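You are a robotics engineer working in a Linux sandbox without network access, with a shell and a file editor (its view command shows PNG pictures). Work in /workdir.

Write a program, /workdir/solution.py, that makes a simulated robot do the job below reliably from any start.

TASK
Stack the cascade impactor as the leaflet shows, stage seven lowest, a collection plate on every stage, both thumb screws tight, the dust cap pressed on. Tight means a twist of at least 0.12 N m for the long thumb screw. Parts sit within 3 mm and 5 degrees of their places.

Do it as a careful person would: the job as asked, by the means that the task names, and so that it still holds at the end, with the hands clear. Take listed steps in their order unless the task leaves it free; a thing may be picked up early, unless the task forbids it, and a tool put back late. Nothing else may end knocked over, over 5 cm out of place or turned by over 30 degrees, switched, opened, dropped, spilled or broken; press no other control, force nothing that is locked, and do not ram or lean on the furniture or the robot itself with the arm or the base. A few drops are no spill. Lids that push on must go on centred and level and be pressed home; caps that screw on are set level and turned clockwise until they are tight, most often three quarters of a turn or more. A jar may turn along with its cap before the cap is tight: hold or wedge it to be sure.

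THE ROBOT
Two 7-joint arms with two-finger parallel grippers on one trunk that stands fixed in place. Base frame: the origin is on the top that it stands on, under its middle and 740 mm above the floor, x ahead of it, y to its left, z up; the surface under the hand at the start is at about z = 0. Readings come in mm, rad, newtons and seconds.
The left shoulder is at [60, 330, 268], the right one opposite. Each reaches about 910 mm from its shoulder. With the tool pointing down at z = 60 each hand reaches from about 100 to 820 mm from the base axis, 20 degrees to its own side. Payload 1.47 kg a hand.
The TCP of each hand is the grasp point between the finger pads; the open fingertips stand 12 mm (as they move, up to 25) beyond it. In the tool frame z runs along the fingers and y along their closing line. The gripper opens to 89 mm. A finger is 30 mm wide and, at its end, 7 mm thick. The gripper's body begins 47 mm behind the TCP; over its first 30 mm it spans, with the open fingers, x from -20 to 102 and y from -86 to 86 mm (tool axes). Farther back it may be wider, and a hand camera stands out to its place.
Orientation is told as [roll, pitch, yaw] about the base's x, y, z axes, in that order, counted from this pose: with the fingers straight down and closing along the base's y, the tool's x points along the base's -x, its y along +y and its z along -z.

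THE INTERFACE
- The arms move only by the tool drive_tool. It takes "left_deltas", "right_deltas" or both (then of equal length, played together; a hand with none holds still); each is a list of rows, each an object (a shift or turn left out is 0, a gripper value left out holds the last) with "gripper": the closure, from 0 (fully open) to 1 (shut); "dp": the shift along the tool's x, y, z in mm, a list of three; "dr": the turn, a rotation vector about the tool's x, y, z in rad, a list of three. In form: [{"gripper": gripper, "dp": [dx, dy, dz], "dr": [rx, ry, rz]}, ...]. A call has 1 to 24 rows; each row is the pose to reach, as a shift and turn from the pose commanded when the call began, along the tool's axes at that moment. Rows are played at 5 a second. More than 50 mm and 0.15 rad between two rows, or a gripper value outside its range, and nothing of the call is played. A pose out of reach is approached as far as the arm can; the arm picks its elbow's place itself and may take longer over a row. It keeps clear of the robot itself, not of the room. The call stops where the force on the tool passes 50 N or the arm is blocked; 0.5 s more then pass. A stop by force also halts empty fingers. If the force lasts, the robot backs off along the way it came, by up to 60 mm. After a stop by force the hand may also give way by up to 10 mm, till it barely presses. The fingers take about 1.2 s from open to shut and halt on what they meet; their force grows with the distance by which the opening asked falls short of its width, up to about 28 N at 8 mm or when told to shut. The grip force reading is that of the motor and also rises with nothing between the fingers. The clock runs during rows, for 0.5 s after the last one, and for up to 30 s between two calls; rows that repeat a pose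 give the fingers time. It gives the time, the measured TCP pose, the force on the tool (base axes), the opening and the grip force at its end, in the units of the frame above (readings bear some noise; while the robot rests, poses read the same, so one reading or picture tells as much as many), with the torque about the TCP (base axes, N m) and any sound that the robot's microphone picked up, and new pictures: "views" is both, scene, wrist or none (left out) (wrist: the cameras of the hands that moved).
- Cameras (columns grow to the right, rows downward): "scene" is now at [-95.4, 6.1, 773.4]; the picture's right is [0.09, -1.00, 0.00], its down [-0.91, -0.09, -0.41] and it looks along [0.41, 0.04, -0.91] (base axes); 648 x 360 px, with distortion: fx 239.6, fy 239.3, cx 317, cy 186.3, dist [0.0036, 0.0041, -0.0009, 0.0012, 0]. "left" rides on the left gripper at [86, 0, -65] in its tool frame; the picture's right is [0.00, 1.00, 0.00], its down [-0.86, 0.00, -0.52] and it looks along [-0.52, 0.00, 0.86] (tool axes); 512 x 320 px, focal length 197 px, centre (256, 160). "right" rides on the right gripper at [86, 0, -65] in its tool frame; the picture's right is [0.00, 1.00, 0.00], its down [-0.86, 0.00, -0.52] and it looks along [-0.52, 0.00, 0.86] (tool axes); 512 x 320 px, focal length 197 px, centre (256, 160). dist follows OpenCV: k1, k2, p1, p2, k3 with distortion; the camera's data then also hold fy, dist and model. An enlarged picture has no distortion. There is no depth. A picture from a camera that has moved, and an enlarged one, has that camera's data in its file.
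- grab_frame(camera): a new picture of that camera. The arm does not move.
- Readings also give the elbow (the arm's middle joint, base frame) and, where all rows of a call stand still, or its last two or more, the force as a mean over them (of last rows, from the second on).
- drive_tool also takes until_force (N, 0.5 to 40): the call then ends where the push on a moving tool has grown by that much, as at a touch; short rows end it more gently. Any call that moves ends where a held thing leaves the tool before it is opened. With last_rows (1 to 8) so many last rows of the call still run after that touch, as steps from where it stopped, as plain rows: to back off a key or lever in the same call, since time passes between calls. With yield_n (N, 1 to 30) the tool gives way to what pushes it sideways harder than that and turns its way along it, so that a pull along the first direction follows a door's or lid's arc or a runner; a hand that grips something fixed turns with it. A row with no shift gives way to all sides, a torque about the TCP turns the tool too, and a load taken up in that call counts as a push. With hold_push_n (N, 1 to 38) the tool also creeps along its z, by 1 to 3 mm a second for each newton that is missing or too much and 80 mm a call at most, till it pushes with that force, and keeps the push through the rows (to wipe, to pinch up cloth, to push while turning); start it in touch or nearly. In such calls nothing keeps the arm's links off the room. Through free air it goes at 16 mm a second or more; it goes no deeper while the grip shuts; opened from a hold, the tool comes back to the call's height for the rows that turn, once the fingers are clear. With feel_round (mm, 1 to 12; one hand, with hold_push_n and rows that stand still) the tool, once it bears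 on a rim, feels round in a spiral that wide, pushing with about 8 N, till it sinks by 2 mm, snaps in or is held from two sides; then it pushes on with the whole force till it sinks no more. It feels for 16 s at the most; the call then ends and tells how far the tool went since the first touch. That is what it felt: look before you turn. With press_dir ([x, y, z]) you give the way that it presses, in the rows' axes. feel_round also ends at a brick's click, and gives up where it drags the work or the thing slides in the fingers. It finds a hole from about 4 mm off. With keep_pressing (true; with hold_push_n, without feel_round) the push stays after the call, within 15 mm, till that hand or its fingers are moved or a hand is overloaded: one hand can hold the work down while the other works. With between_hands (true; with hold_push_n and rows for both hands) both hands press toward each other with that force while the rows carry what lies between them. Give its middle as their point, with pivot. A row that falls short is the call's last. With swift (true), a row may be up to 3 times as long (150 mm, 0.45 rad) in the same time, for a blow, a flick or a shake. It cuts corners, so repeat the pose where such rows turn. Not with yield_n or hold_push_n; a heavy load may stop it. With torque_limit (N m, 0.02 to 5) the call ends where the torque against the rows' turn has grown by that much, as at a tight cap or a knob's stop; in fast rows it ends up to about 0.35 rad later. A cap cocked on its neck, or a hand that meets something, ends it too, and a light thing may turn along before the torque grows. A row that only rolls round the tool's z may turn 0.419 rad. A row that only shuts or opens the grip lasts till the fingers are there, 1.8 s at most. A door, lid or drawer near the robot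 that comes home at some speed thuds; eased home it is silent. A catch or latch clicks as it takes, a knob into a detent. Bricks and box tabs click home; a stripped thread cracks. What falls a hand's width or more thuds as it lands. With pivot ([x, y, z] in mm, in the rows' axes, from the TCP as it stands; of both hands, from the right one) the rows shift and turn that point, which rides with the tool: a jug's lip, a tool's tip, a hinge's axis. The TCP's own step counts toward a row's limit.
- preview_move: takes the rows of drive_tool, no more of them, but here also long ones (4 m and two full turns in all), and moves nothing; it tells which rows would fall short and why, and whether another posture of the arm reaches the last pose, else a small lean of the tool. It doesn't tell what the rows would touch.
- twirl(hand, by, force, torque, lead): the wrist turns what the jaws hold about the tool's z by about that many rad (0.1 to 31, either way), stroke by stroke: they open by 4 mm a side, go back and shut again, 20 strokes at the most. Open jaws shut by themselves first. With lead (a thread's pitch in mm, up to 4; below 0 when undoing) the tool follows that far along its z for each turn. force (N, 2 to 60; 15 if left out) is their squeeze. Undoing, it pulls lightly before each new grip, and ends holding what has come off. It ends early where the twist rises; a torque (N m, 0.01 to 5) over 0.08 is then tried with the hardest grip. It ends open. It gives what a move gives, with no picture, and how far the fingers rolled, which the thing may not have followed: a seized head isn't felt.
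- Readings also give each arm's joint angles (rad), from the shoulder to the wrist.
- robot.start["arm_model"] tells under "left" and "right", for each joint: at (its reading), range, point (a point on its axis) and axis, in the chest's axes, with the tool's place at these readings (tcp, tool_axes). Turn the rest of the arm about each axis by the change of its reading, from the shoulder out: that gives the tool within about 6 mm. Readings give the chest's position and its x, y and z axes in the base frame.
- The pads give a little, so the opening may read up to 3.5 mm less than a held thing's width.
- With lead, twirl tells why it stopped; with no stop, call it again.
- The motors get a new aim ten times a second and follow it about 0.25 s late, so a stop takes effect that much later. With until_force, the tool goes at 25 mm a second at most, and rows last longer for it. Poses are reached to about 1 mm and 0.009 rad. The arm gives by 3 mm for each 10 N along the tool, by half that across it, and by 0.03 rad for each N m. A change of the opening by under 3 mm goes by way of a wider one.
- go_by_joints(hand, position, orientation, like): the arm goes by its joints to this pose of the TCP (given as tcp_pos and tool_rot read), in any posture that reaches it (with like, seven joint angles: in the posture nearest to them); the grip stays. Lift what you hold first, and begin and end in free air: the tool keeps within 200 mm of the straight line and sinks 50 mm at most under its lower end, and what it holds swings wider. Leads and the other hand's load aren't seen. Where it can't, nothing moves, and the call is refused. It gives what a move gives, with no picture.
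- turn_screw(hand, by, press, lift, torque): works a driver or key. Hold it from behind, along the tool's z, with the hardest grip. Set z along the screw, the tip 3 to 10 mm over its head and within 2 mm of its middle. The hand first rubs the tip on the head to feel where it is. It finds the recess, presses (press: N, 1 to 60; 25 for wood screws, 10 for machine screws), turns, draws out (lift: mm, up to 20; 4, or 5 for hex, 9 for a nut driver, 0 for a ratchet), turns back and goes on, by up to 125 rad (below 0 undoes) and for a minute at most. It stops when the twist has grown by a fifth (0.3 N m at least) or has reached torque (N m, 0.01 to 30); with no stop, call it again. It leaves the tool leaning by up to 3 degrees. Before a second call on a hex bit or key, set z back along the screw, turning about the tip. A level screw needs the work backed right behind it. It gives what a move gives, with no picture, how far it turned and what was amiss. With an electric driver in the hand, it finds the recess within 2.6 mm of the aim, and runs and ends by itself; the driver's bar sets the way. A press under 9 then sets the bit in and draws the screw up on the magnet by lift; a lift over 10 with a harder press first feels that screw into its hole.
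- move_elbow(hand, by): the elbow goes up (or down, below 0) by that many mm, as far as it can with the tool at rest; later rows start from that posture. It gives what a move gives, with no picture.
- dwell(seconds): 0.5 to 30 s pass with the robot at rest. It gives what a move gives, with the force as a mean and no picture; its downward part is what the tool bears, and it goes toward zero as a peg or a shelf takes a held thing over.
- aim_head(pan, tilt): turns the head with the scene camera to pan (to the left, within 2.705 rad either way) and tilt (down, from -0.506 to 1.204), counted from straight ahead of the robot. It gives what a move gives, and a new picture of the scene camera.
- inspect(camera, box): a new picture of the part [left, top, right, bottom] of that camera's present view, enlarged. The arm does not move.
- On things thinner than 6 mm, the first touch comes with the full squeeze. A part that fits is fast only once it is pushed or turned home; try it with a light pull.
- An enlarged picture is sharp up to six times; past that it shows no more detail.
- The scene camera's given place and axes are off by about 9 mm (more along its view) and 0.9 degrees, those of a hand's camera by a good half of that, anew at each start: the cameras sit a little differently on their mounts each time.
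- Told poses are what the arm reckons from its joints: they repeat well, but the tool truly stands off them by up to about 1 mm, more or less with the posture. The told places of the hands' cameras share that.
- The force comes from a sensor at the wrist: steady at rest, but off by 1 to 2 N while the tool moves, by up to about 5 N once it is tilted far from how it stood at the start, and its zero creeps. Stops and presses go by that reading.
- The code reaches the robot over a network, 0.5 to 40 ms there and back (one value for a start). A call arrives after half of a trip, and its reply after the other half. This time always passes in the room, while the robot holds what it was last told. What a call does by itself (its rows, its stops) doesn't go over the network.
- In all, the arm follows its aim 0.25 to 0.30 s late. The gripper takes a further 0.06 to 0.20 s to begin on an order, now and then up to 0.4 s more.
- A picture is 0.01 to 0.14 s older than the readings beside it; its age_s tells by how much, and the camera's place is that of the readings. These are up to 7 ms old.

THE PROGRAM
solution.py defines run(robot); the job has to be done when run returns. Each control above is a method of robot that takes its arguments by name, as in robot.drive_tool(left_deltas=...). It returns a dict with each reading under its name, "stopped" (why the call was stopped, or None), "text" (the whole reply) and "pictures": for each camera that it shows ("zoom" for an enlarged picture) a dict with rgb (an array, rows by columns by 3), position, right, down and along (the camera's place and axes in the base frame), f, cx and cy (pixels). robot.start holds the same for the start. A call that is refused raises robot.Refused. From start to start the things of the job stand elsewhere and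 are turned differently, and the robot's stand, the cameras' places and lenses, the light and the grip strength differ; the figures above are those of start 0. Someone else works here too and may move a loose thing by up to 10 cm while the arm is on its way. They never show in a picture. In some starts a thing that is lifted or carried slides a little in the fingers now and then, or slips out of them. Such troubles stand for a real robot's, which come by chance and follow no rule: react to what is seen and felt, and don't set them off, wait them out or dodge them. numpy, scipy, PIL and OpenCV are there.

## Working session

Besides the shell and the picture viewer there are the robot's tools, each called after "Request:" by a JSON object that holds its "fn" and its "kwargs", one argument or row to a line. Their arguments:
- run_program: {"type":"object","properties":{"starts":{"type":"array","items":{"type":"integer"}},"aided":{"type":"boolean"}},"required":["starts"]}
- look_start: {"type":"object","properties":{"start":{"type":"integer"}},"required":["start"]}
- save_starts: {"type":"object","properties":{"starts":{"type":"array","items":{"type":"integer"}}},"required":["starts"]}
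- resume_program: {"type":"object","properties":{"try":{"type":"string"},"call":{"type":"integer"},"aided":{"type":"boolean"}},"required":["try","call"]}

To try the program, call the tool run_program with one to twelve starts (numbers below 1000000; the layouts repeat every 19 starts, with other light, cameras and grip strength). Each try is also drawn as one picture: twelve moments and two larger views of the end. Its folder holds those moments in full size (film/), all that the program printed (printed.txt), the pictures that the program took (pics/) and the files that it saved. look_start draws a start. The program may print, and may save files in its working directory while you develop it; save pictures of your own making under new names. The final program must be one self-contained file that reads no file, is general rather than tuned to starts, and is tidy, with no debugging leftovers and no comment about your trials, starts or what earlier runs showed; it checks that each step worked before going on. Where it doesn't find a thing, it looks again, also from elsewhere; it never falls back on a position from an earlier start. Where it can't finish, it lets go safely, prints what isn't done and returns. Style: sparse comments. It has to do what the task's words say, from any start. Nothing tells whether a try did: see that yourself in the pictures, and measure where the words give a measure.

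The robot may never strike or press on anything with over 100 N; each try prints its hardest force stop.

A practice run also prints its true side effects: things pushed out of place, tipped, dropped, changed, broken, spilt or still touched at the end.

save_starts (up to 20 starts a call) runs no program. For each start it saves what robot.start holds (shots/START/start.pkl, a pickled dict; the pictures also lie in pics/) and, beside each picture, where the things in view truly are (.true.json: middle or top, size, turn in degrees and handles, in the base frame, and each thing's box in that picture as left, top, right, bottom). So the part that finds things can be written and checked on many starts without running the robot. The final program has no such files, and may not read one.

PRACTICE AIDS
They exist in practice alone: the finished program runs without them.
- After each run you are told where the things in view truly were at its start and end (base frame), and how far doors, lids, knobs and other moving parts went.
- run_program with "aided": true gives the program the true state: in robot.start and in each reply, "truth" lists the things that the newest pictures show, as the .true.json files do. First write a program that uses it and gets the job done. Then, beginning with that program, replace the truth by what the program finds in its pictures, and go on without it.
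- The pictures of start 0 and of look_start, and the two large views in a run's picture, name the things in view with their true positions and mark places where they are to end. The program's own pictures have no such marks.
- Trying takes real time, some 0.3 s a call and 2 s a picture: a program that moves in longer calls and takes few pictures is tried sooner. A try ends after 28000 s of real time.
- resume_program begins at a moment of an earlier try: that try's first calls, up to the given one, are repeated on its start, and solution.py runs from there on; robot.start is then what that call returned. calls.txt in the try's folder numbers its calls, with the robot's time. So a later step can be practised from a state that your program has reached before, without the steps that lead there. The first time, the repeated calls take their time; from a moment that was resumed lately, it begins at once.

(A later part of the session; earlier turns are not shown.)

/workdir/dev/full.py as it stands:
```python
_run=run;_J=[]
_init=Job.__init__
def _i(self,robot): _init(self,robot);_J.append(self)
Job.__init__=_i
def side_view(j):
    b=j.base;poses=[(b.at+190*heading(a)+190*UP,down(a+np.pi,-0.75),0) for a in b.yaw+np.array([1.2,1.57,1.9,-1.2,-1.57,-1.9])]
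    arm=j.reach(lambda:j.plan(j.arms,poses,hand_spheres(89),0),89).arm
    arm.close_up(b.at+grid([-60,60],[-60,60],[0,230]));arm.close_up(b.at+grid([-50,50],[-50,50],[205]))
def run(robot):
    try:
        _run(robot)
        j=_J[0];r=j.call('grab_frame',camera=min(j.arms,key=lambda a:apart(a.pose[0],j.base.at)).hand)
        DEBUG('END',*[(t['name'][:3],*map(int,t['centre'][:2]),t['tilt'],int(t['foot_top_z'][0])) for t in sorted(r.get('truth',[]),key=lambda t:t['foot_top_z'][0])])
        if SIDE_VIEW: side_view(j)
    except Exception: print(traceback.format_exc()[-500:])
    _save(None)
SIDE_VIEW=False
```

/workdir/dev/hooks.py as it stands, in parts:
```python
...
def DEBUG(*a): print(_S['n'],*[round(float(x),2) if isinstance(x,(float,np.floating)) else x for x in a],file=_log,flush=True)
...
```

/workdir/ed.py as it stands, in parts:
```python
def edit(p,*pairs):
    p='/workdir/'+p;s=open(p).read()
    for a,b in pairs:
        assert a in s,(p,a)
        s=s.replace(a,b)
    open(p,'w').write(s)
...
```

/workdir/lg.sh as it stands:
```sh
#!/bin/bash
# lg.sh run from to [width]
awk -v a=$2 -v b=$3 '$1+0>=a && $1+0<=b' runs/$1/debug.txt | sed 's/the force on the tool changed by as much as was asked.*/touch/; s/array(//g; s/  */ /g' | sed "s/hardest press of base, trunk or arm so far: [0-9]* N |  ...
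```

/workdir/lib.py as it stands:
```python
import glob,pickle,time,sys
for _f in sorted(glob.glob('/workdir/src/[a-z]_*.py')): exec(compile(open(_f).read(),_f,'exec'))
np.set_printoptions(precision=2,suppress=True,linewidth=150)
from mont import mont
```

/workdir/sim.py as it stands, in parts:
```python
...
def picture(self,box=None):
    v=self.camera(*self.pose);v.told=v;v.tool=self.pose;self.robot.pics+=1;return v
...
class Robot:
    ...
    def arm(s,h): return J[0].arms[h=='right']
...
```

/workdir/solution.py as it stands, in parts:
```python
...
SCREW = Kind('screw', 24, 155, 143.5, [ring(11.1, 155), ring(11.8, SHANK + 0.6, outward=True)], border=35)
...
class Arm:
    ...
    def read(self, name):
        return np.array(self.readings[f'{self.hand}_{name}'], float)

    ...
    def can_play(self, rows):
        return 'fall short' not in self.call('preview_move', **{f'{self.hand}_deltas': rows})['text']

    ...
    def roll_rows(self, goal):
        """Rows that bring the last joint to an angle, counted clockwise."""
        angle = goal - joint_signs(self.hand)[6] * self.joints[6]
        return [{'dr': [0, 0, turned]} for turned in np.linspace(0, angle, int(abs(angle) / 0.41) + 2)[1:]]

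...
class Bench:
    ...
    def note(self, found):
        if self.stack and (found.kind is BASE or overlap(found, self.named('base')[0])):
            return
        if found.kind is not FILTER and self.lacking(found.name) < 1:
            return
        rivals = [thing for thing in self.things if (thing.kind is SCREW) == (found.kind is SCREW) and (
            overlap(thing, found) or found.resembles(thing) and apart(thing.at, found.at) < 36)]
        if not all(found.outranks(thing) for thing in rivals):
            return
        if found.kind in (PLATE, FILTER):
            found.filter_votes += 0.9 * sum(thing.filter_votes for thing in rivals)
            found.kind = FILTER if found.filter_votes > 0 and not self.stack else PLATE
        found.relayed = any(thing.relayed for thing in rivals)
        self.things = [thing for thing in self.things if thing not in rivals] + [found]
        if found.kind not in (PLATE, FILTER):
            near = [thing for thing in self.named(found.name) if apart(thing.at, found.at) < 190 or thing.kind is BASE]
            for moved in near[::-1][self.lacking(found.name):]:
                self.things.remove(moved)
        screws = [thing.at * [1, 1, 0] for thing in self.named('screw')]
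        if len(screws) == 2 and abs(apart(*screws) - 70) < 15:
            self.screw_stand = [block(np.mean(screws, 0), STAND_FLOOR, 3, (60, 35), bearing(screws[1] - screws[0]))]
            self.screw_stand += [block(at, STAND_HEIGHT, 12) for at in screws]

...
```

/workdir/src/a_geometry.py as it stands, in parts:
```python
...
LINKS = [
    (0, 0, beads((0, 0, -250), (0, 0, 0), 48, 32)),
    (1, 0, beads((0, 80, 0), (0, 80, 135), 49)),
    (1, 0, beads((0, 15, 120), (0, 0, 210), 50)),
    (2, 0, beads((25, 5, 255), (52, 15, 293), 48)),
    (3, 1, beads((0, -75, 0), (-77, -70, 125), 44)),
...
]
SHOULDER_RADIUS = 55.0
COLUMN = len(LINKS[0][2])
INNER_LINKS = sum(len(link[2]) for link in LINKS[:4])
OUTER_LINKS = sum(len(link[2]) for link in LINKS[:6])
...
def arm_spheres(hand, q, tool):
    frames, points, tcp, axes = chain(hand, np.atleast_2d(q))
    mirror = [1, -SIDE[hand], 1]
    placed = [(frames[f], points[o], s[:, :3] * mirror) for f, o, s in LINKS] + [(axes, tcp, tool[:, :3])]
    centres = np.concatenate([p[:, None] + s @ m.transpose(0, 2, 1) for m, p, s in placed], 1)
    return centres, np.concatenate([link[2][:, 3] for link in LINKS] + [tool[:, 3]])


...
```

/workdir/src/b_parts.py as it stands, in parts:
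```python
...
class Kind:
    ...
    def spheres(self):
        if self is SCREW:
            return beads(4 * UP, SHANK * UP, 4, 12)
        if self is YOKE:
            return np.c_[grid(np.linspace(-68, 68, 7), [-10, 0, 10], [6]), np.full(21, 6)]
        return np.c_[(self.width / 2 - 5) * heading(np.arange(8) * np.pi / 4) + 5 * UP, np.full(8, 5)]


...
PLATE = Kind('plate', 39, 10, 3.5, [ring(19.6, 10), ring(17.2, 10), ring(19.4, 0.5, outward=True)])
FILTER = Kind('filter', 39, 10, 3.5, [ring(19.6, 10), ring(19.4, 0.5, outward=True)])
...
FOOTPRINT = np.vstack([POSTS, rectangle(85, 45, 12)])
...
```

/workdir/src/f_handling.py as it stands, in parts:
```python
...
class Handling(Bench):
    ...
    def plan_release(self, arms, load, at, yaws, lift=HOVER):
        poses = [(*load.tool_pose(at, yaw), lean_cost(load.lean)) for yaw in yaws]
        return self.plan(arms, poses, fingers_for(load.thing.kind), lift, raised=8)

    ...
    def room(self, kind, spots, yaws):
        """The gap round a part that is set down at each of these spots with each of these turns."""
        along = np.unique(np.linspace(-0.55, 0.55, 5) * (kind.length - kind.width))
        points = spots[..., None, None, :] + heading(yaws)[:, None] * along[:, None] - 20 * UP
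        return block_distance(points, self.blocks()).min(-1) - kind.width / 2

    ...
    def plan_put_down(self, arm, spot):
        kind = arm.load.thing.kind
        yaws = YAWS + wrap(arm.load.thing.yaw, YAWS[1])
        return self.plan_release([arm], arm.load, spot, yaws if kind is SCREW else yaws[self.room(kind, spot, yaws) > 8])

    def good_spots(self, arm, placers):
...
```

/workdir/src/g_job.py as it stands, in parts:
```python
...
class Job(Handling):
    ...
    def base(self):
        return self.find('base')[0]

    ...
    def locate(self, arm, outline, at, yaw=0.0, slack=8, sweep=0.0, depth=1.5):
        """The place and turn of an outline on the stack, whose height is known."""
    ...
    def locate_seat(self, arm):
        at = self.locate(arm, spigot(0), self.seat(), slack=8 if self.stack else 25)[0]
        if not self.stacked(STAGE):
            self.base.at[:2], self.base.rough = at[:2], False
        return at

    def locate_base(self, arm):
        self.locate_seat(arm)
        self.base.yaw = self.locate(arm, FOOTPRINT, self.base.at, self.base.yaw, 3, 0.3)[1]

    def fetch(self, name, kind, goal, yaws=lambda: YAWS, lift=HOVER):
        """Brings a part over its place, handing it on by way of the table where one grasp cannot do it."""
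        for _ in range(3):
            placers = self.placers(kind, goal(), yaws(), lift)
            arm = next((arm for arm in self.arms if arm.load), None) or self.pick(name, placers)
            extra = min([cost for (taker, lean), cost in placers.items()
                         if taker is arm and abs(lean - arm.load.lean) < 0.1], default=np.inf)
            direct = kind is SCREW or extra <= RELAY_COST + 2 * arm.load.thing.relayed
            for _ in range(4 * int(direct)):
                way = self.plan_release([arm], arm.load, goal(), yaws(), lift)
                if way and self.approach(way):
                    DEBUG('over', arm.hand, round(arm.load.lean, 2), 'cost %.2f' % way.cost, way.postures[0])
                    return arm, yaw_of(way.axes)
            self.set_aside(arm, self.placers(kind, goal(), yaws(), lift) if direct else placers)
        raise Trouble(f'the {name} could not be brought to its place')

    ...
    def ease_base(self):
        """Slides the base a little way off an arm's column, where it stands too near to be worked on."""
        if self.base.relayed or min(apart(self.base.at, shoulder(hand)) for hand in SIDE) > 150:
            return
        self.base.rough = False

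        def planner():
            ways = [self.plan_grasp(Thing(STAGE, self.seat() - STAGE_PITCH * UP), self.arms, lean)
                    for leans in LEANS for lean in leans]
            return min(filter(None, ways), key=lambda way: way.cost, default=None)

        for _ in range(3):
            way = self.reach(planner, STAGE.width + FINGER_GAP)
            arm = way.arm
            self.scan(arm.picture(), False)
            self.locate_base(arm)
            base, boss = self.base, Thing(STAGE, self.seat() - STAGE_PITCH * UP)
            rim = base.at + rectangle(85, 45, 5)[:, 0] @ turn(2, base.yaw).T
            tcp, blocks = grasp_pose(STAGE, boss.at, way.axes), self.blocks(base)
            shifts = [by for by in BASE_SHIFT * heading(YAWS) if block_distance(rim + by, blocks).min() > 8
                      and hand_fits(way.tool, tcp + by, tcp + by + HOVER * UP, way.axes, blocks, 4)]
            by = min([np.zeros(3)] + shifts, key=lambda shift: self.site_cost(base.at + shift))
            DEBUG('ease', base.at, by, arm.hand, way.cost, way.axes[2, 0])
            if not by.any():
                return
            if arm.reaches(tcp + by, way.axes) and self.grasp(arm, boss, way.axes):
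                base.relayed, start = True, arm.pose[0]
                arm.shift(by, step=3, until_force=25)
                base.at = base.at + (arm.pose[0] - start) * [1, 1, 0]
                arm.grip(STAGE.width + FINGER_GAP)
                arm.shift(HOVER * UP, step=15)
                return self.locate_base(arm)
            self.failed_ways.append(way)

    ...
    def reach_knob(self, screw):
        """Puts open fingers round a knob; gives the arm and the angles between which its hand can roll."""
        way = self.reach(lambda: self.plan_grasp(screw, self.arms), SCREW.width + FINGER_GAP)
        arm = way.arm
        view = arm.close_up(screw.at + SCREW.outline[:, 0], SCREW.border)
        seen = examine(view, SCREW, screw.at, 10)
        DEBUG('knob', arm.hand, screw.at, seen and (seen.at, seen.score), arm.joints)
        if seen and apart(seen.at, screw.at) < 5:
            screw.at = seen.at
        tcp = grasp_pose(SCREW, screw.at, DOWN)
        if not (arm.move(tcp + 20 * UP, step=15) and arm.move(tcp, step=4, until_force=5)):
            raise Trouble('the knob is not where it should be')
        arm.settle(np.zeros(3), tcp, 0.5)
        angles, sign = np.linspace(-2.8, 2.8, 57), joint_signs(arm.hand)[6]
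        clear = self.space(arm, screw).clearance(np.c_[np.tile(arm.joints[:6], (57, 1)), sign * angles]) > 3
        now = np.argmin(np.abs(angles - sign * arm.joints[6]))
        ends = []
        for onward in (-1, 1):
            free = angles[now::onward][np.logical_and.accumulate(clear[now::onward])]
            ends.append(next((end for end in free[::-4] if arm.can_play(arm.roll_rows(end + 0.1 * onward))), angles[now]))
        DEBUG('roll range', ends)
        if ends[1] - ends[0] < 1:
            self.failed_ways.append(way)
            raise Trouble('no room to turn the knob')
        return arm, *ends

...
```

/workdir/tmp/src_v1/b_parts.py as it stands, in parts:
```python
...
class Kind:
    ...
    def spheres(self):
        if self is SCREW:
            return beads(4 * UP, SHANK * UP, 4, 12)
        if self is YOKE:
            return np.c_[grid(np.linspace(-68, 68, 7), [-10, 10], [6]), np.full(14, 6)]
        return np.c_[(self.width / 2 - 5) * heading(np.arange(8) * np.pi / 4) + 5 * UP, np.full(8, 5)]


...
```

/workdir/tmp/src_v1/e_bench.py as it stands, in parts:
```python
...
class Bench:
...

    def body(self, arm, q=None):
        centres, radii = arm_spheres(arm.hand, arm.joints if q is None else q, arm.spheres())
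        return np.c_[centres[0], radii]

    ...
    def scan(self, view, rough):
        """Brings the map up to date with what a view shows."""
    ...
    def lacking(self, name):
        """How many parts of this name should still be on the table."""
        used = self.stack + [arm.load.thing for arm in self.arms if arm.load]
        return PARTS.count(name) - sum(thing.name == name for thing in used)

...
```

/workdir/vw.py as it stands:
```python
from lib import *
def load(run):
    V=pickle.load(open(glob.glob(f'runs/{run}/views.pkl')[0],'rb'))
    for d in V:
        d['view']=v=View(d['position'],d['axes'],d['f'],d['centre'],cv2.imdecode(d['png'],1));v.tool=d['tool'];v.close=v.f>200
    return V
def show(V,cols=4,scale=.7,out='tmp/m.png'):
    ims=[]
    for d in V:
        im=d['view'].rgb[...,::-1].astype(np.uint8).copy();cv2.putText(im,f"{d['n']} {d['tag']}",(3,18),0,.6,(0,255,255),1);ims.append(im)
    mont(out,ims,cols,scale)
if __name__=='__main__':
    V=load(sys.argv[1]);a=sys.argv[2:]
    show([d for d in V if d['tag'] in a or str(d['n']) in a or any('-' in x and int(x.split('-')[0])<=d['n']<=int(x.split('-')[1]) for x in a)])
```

```bash
cd /workdir; grep -H "slipped" runs/*/printed.txt | cut -c1-150; cat ed.py; python3 - <<'E'
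from ed import *
edit('src/e_bench.py',
("""        if found.kind is not FILTER and self.lacking(found.name) < 1:
            return
""","""        if found.kind is FILTER and self.stack:
            found.kind = PLATE
        if found.kind is not FILTER and self.lacking(found.name) < 1:
            return
"""),
("""    def body(self, arm, q=None):
        centres, radii = arm_spheres(arm.hand, arm.joints if q is None else q, arm.spheres())
""","""    def body(self, arm):
        centres, radii = arm_spheres(arm.hand, arm.joints, arm.spheres())
        radii[COLUMN - 1] = SHOULDER_RADIUS
"""))
edit('src/a_geometry.py',("COLUMN = len(LINKS[0][2])\n","SHOULDER_RADIUS = 55.0\nCOLUMN = len(LINKS[0][2])\n"))
edit('src/b_parts.py',("[-10, 10], [6]), np.full(14, 6)]","[-10, 0, 10], [6]), np.full(21, 6)]"))
edit('src/g_job.py',
("""            return

        def planner():
""","""            return
        self.base.rough = False

        def planner():
"""),
("""            self.scan(arm.picture(), False)
            self.locate_seat(arm)
            base, boss""","""            self.scan(arm.picture(), False)
            self.locate_base(arm)
            base, boss"""),
("""                self.locate_seat(arm)
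                base.yaw = self.locate(arm, FOOTPRINT, base.at, base.yaw, 3, 0.3)[1]
                return
""","""                return self.locate_base(arm)
"""),
("""    def fetch(self,""","""    def locate_base(self, arm):
        self.locate_seat(arm)
        self.base.yaw = self.locate(arm, FOOTPRINT, self.base.at, self.base.yaw, 3, 0.3)[1]

    def fetch(self,"""))
E
grep -n "self.body(" src/*.py; OMP_NUM_THREADS=1 timeout 550 python3 sim.py
```

```text
runs/014_start82/printed.txt:    raise Trouble(f'the {load.thing.name} has slipped out')
runs/014_start82/printed.txt:<run_path>.Trouble: the yellow stage has slipped out
runs/021_start105/printed.txt:screw: the screw has slipped out
runs/021_start98/printed.txt:plate: the plate has slipped out
runs/021_start98/printed.txt:screw: the screw has slipped out
runs/026_start111/printed.txt:orange stage: the orange stage has slipped out
runs/026_start119/printed.txt:yellow stage: the yellow stage has slipped out
runs/026_start122/printed.txt:green stage: the green stage has slipped out
runs/026_start122/printed.txt:yoke: the yoke has slipped out
def edit(p,*pairs):
    p='/workdir/'+p;s=open(p).read()
    for a,b in pairs:
        assert a in s,(p,a)
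        s=s.replace(a,b)
    open(p,'w').write(s)
def swap(p,start,end,new):
    p='/workdir/'+p;s=open(p).read();a=s.index(start);b=s.index(end,a+1) if end else len(s)
    open(p,'w').write(s[:a]+new+s[b:])
src/e_bench.py:59:        return Space(arm.hand, arm.spheres(), self.blocks(without), np.vstack([self.body(self.other(arm)), MAST]))
src/e_bench.py:92:            fixed = np.vstack([self.body(self.other(arm))[:COLUMN], MAST])
src/e_bench.py:173:        return np.vstack([self.body(arm) for arm in self.arms] + [MAST] + stack + knobs)
src/e_bench.py:270:            fixed = np.vstack([self.body(a)[:COLUMN] for a in self.arms] + [MAST])
0 36s 566 133 pla:g1.3,relay,r pla:g1.2,relay,r pla:g2.8,relay,r
1 47s 579 133 pla:R708/130/6,g1.9,relay,l pla:g2.1,relay,l yok:g2.3,relay,l scr:g1.4,r scr:g1.5,r
2 30s 534 129 fil:relay,l pla:R50/164/6,l pla:g1.7,l pla:R2/116/7,g1.5,relay,l cap:g2.2,l
3 33s 548 129 bla:l1.2 pur:g1.3,relay,r blu:g1.4,relay,r yel:g1.6,r scr:g1.6,r
4 41s 563 133 fil:relay,l bla:<make way yoke >,relay,r pla:g1.9,relay,r scr:g1.4,r(-0.40)1.6
5 38s 542 125 blu:g1.8,relay,r pla:g1.3,l pla:g1.9,r pla:g2.0,R292/145/6,R9/263/5,l scr:g1.2,r(-0.40)1.4 scr:g1.3,r(-0.40)1.4
6 30s 541 133 yel:relay,r ora:g1.2,relay,r red:g1.4,relay,r
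7 30s 544 129 bla:<make way yoke >,relay,l cap:g2.0,relay,l
9 36s 563 137 bla:<make way yoke >,g1.2,relay,r pur:g1.2,relay,l red:relay,l pla:g2.3,relay,l scr:g1.6,r(-0.40)1.6
8 58s 641 146 sur:<ease [175. 354.   0.] [ 37.24 -21.5    0.  ]> bla:relay,r pla:R278/116/6,r pur:relay,r blu:relay,r pla:r1.3 pla:R0/278/5,r1.7 yel:R194/214/4,l(-0.20)1.5 pla:l1.3 ora:l1.3 pla:g1.8,relay,l pla:g2.2,relay,l yok:l1.3 tig:roll5.4 tig:roll5.1
10 38s 533 125 pla:g1.4,R1185/304/7,l cap:g1.2,relay,l
11 31s 540 129 fil:g2.2,relay,r pla:g1.4,l yok:g2.4,relay,l
14 33s 541 133 fil:r1.3 bla:relay,r1.3 pla:r1.3 pur:r1.2 blu:R463/327/5,R803/316/5,r yel:relay,r ora:g1.2,relay,r
12 51s 532 125 pur:g1.6,l pla:<FAILED WAY right >,g1.8,R3/127/7,relay,r
15 38s 566 133 fil:g2.3,relay,l blu:g3.1,relay,r pla:g1.2,relay,l scr:g1.4,r
16 34s 523 125 pla:g1.4,relay,l
18 27s 545 133 bla:relay,r gre:relay,r pla:g1.3,relay,r
17 45s 613 142 sur:<ease [183. 309.   0.] [ 41.53 -11.13   0.  ]> bla:relay,r pur:R1/118/4,g1.5,r blu:relay,r yel:g2.1,relay,r red:g1.7,l pla:g1.8,relay,l cap:g1.2,l
```

```bash
cd /workdir; for r in 021_start105 021_start98; do echo == $r; grep -n "TROUBLE" runs/$r/debug.txt | head -8 | cut -c1-140; n=$(grep "screw has slipped" runs/$r/debug.txt | head -1 | cut -d' ' -f1); ./lg.sh $r $((n-14)) $((n+3)) 260; done
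```

```text
== 021_start105
2:51 TROUBLE survey the left camera could not be calibrated
7:75 TROUBLE survey the right camera could not be calibrated
10:91 TROUBLE survey the right camera could not be calibrated
153:518 TROUBLE screw the screw has slipped out
506 locate [286.98 270.84 192. ] [-0.24 -0.66 -0.42] 0.0 0.58
512 seen screw left [ 33.91 -104.19 8. ] ('screw', [ 40.22, -92.78, 9.2 ]), 0.47) cost 0.41 [ 1.44 -0.05 0.19 2.26 0.01 0.94 0.31]
518 grip True 23.8 19.5 [-0.3 -0.9 0.1] [ 0.34 -0.08 0.08]
518 TROUBLE screw the screw has slipped out
== 021_start98
123:412 TROUBLE plate the plate has slipped out
179:587 TROUBLE screw the screw has slipped out
203:756 TROUBLE screw the screw could not be taken up
214:860 TROUBLE screw the screw could not be taken up
225:962 TROUBLE screw the screw could not be taken up
236:1064 TROUBLE screw the screw could not be taken up
247:1166 TROUBLE screw the screw could not be taken up
258:1268 TROUBLE screw the screw could not be taken up
576 seen screw right [ 163.26 -267.99 8. ] None cost 1.66 [ 1.49 -1.84 -0.55 3. -0.57 1.96 1.41]
581 seen screw left [ 224.85 -297.15 8. ] ('screw', [ 224.05, -297.2 , 9.34]), 0.58) cost 0.46 [ 1.29 0.67 0.03 1.24 -0.02 1.23 0.8 ]
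587 grip True 24.0 26.6 [ 0.8 -0.7 -0.1] [0.35 0.26 0.28]
587 TROUBLE screw the screw has slipped out
```

```bash
cd /workdir; ./lg.sh 021_start105 518 545 200; sed -n 517,524p runs/021_start105/calls.txt | tr '\n' ';'; echo; sed -n 585,592p runs/021_start98/calls.txt | tr '\n' ';'; ./lg.sh 021_start98 587 640 200;  python3 vw.py 021_start98 575-640
```

```text
518 grip True 23.8 19.5 [-0.3 -0.9 0.1] [ 0.34 -0.08 0.08]
518 TROUBLE screw the screw has slipped out
524 review [288.14 272.39 0. ] [286.68 269.91 0. ] 1.27 1.27 0.39
528 seen screw left [ 93.11 -134.79 8. ] ('screw', [ 92.3, -134.7, 8. ]), 0.51) cost 0.33 [ 1.4 0.05 0.1 2.14 -0.01 0.95 0.46]
534 grip True 24.1 19.2 [-0.3 -0.8 -0.2] [-0.6 -0.1 -0.02]
537 load [ 0.21 0. 168.4 ] [ -0.25 -0.62 168.61] 0.63 [ -0.25 -0.62 168.61] 0.0 0.63
538 tip [ -0.27 -0.02 168.61] 0.47
539 yoke [ 0.62 -1.18 0. ] 0.01 0.01 0.53
541 tip [ -0.23 -0.1 168.61] 0.46
541 hole [305.35 327.43 203. ] 0.58
517 727.1 s drive_tool;518 728.6 s drive_tool;519 730.5 s drive_tool;520 732.5 s dwell;521 733.9 s drive_tool;522 734.8 s go_by_joints;523 736.9 s go_by_joints;524 739.1 s drive_tool;
585 890.3 s drive_tool;586 891.3 s drive_tool;587 893.9 s drive_tool;588 895.5 s drive_tool;589 897.5 s drive_tool;590 899.5 s dwell;591 900.8 s drive_tool;592 901.8 s go_by_joints;587 grip True 24.0 26.6 [ 0.8 -0.7 -0.1] [0.35 0.26 0.28]
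587 TROUBLE screw the screw has slipped out
593 review [164.49 132.04 0. ] [167.84 128.81 0. ] 1.04 1.06 0.21
604 seen screw right [ 162.58 -268.56 8. ] None cost 1.68 [ 1.49 -1.84 -0.54 3. -0.57 1.96 1.41]
610 seen screw left [ 221.49 -300.91 8. ] ('screw', [ 221.5 , -300.67, 9.46]), 0.54) cost 0.50 [ 1.31 0.69 0.01 1.22 -0.01 1.24 0.8 ]
616 grip True 24.0 27.2 [ 0.7 -0.4 0. ] [ 0.44 0.2 -0.02]
620 load [ -0.62 0. 168.4 ] [ 0.15 0.15 167.65] 0.51 [ 1.53 0.17 167.65] 0.01 0.51
621 tip [ 0.78 -4.47 167.65] 0.46
622 yoke [-2.23 2.15 0. ] 0.0 0.01 0.24
624 tip [ 0.9 -4.65 167.58] 0.35
624 hole [195.12 181.15 203. ] 0.35
632 yoke [-2.32 2.01 0. ] -0.03 0.01 0.19
636 * drive_tool left stopped in row 9 (left hand): touch
636 post 71.56 [ 1.9 1.1 -1. ]
```

View /workdir/tmp/m.png

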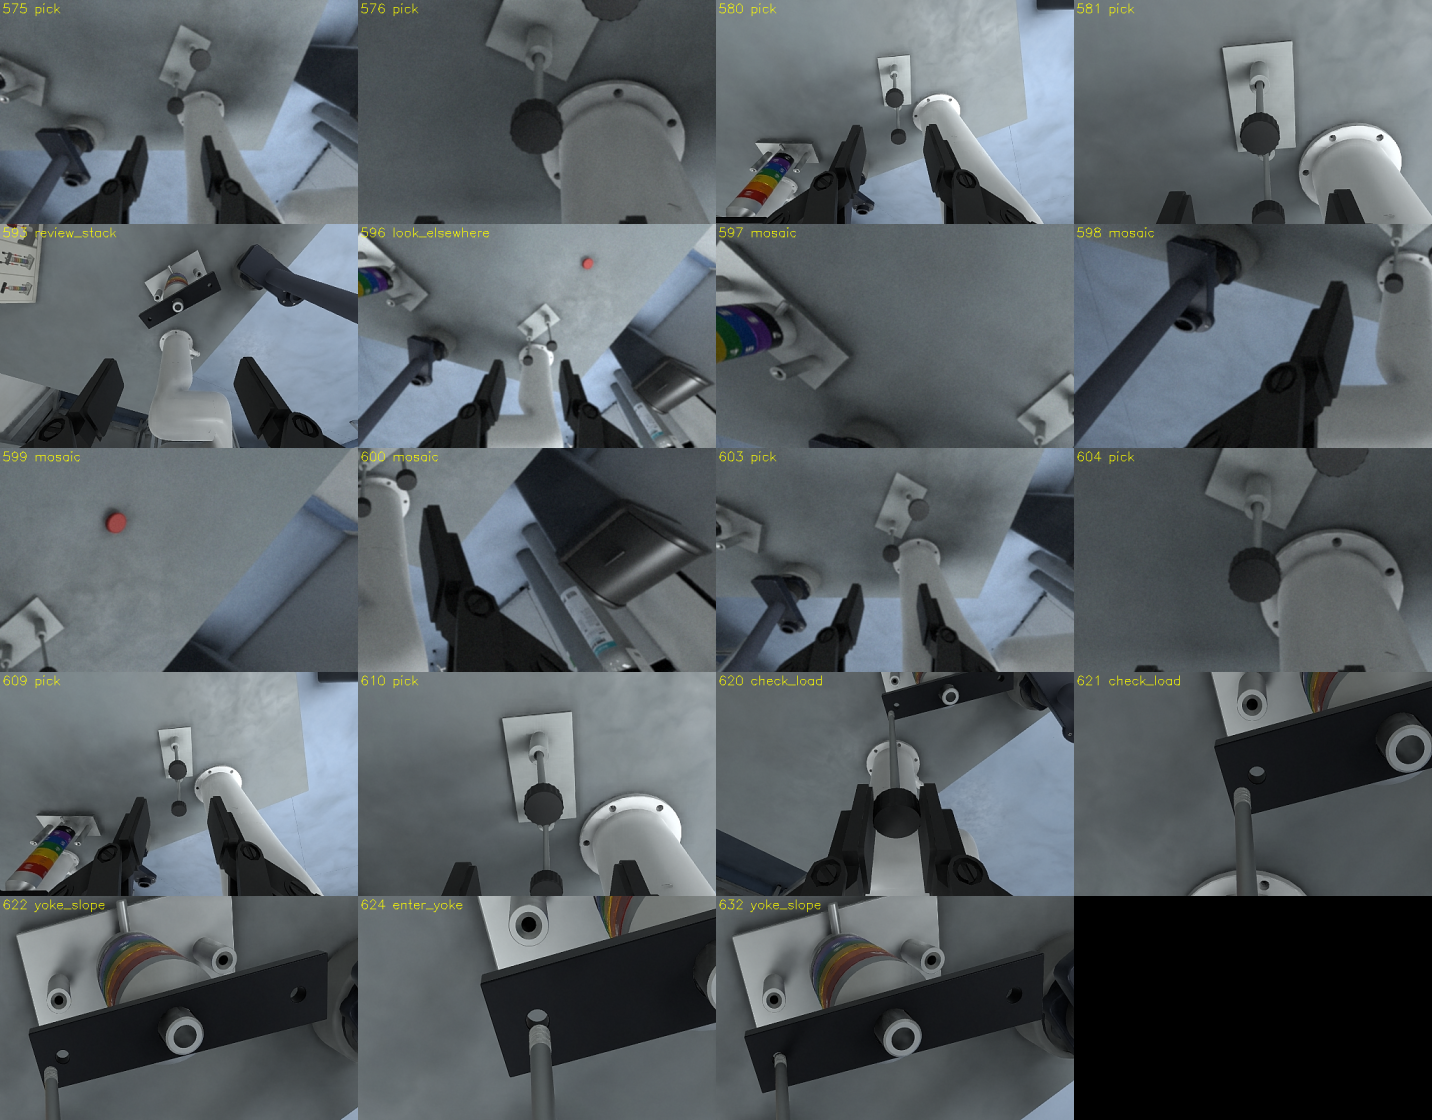

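```bash
cd /workdir; python3 - <<'E'
from ed import *
edit('src/f_handling.py',
("""        return self.plan_release([arm], arm.load, spot, yaws if kind is SCREW else yaws[self.room(kind, spot, yaws) > 8])
""","""        if kind is not SCREW:
            yaws = yaws[self.room(kind, spot, yaws) > 8]
        return self.plan_release([arm], arm.load, spot, yaws)
"""))
edit('src/g_job.py',
("""            ends.append(next((end for end in free[::-4] if arm.can_play(arm.roll_rows(end + 0.1 * onward))), angles[now]))
""","""            playable = (end for end in free[::-4] if arm.can_play(arm.roll_rows(end + 0.1 * onward)))
            ends.append(next(playable, angles[now]))
"""))
E
cat > final.py <<'E'
import glob,sys
s=''.join(open(p).read().rstrip('\n')+'\n' for p in sorted(glob.glob('/workdir/src/[a-z]_*.py')))
s=''.join(l for l in s.splitlines(True) if not l.lstrip().startswith('DEBUG('))
assert 'DEBUG' not in s
compile(s,'solution.py','exec')
out=sys.argv[1] if sys.argv[1:] else '/workdir/solution.py'
open(out,'w').write(s)
print(out,len(s.split('\n')),'lines; long:',[k+1 for k,l in enumerate(s.split('\n')) if len(l)>120])
E
python3 final.py tmp/final.py; cat lint.py; python3 lint.py; python3 build.py dev/hooks.py dev/full.py
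```

```text
tmp/final.py 1983 lines; long: []
import ast,builtins,sys,re,symtable
s=open(sys.argv[1] if len(sys.argv)>1 else 'solution.py').read()
top=symtable.symtable(s,'s','exec')
g={x.get_name() for x in top.get_symbols() if x.is_assigned() or x.is_imported() or x.is_namespace()}|set(dir(builtins))
def walk(t):
    for x in t.get_symbols():
        if x.is_global() and x.is_referenced() and x.get_name() not in g: print('undefined',t.get_name(),x.get_name())
        if t.get_type()=='function' and x.is_local() and not x.is_referenced() and not x.get_name().startswith(('_','.')) and x.get_name()!='self':
            def used(u): return any((x.get_name() in c.get_identifiers()) or used(c) for c in u.get_children())
            if not used(t): print('unused local',t.get_name(),x.get_name())
    for c in t.get_children(): walk(c)
walk(top)
tree=ast.parse(s)
names=[n.name for n in ast.walk(tree) if isinstance(n,(ast.FunctionDef,ast.ClassDef))]+[x.get_name() for x in top.get_symbols() if x.is_assigned() or x.is_imported()]
for n in set(names):
    if len(re.findall(r'\b'+re.escape(n)+r'\b',s))<2: print('unused',n)
defs=set(names)|{n.attr for n in ast.walk(tree) if isinstance(n,ast.Attribute) and isinstance(n.ctx,ast.Store)}
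for n in ast.walk(tree):
    if isinstance(n,ast.Attribute) and isinstance(n.value,ast.Name) and n.value.id in('self','arm','job','thing','view','way','load','kind','other','base','cone','yoke','screw') and n.attr not in defs: print('attr',n.lineno,n.value.id,n.attr)
for i,l in enumerate(s.split('\n')):
    if len(l)>120 and 'DEBUG' not in l: print('long',i+1,len(l))
unused local arm_spheres frames
unused local arm_spheres points
unused local arm_spheres mirror
unused local follow points
unused local route axes
unused local rectangle outward
unused local rectangle pitch
unused local grain points
unused local shade at
unused local shade z
unused local shade around
unused local detect suits
unused local detect foot
unused local leaflet_blocks at
unused local leaflet_blocks yaw
unused local named name
unused local blocks without
unused local calibrate outward
unused local calibrate tcp
unused local plan_release at
unused local free_spots hull
unused local good_spots there
unused local stacked kind
unused local ease_base rim
unused local ease_base blocks
unused local _save j
unused local truth j
unused MISS
unused _restore
long 1517 121
long 1828 122
long 2015 209
long 2024 205
long 2025 130
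long 2036 160
long 2037 175
long 2041 135
long 2043 134
long 2060 127
2082 lines
```

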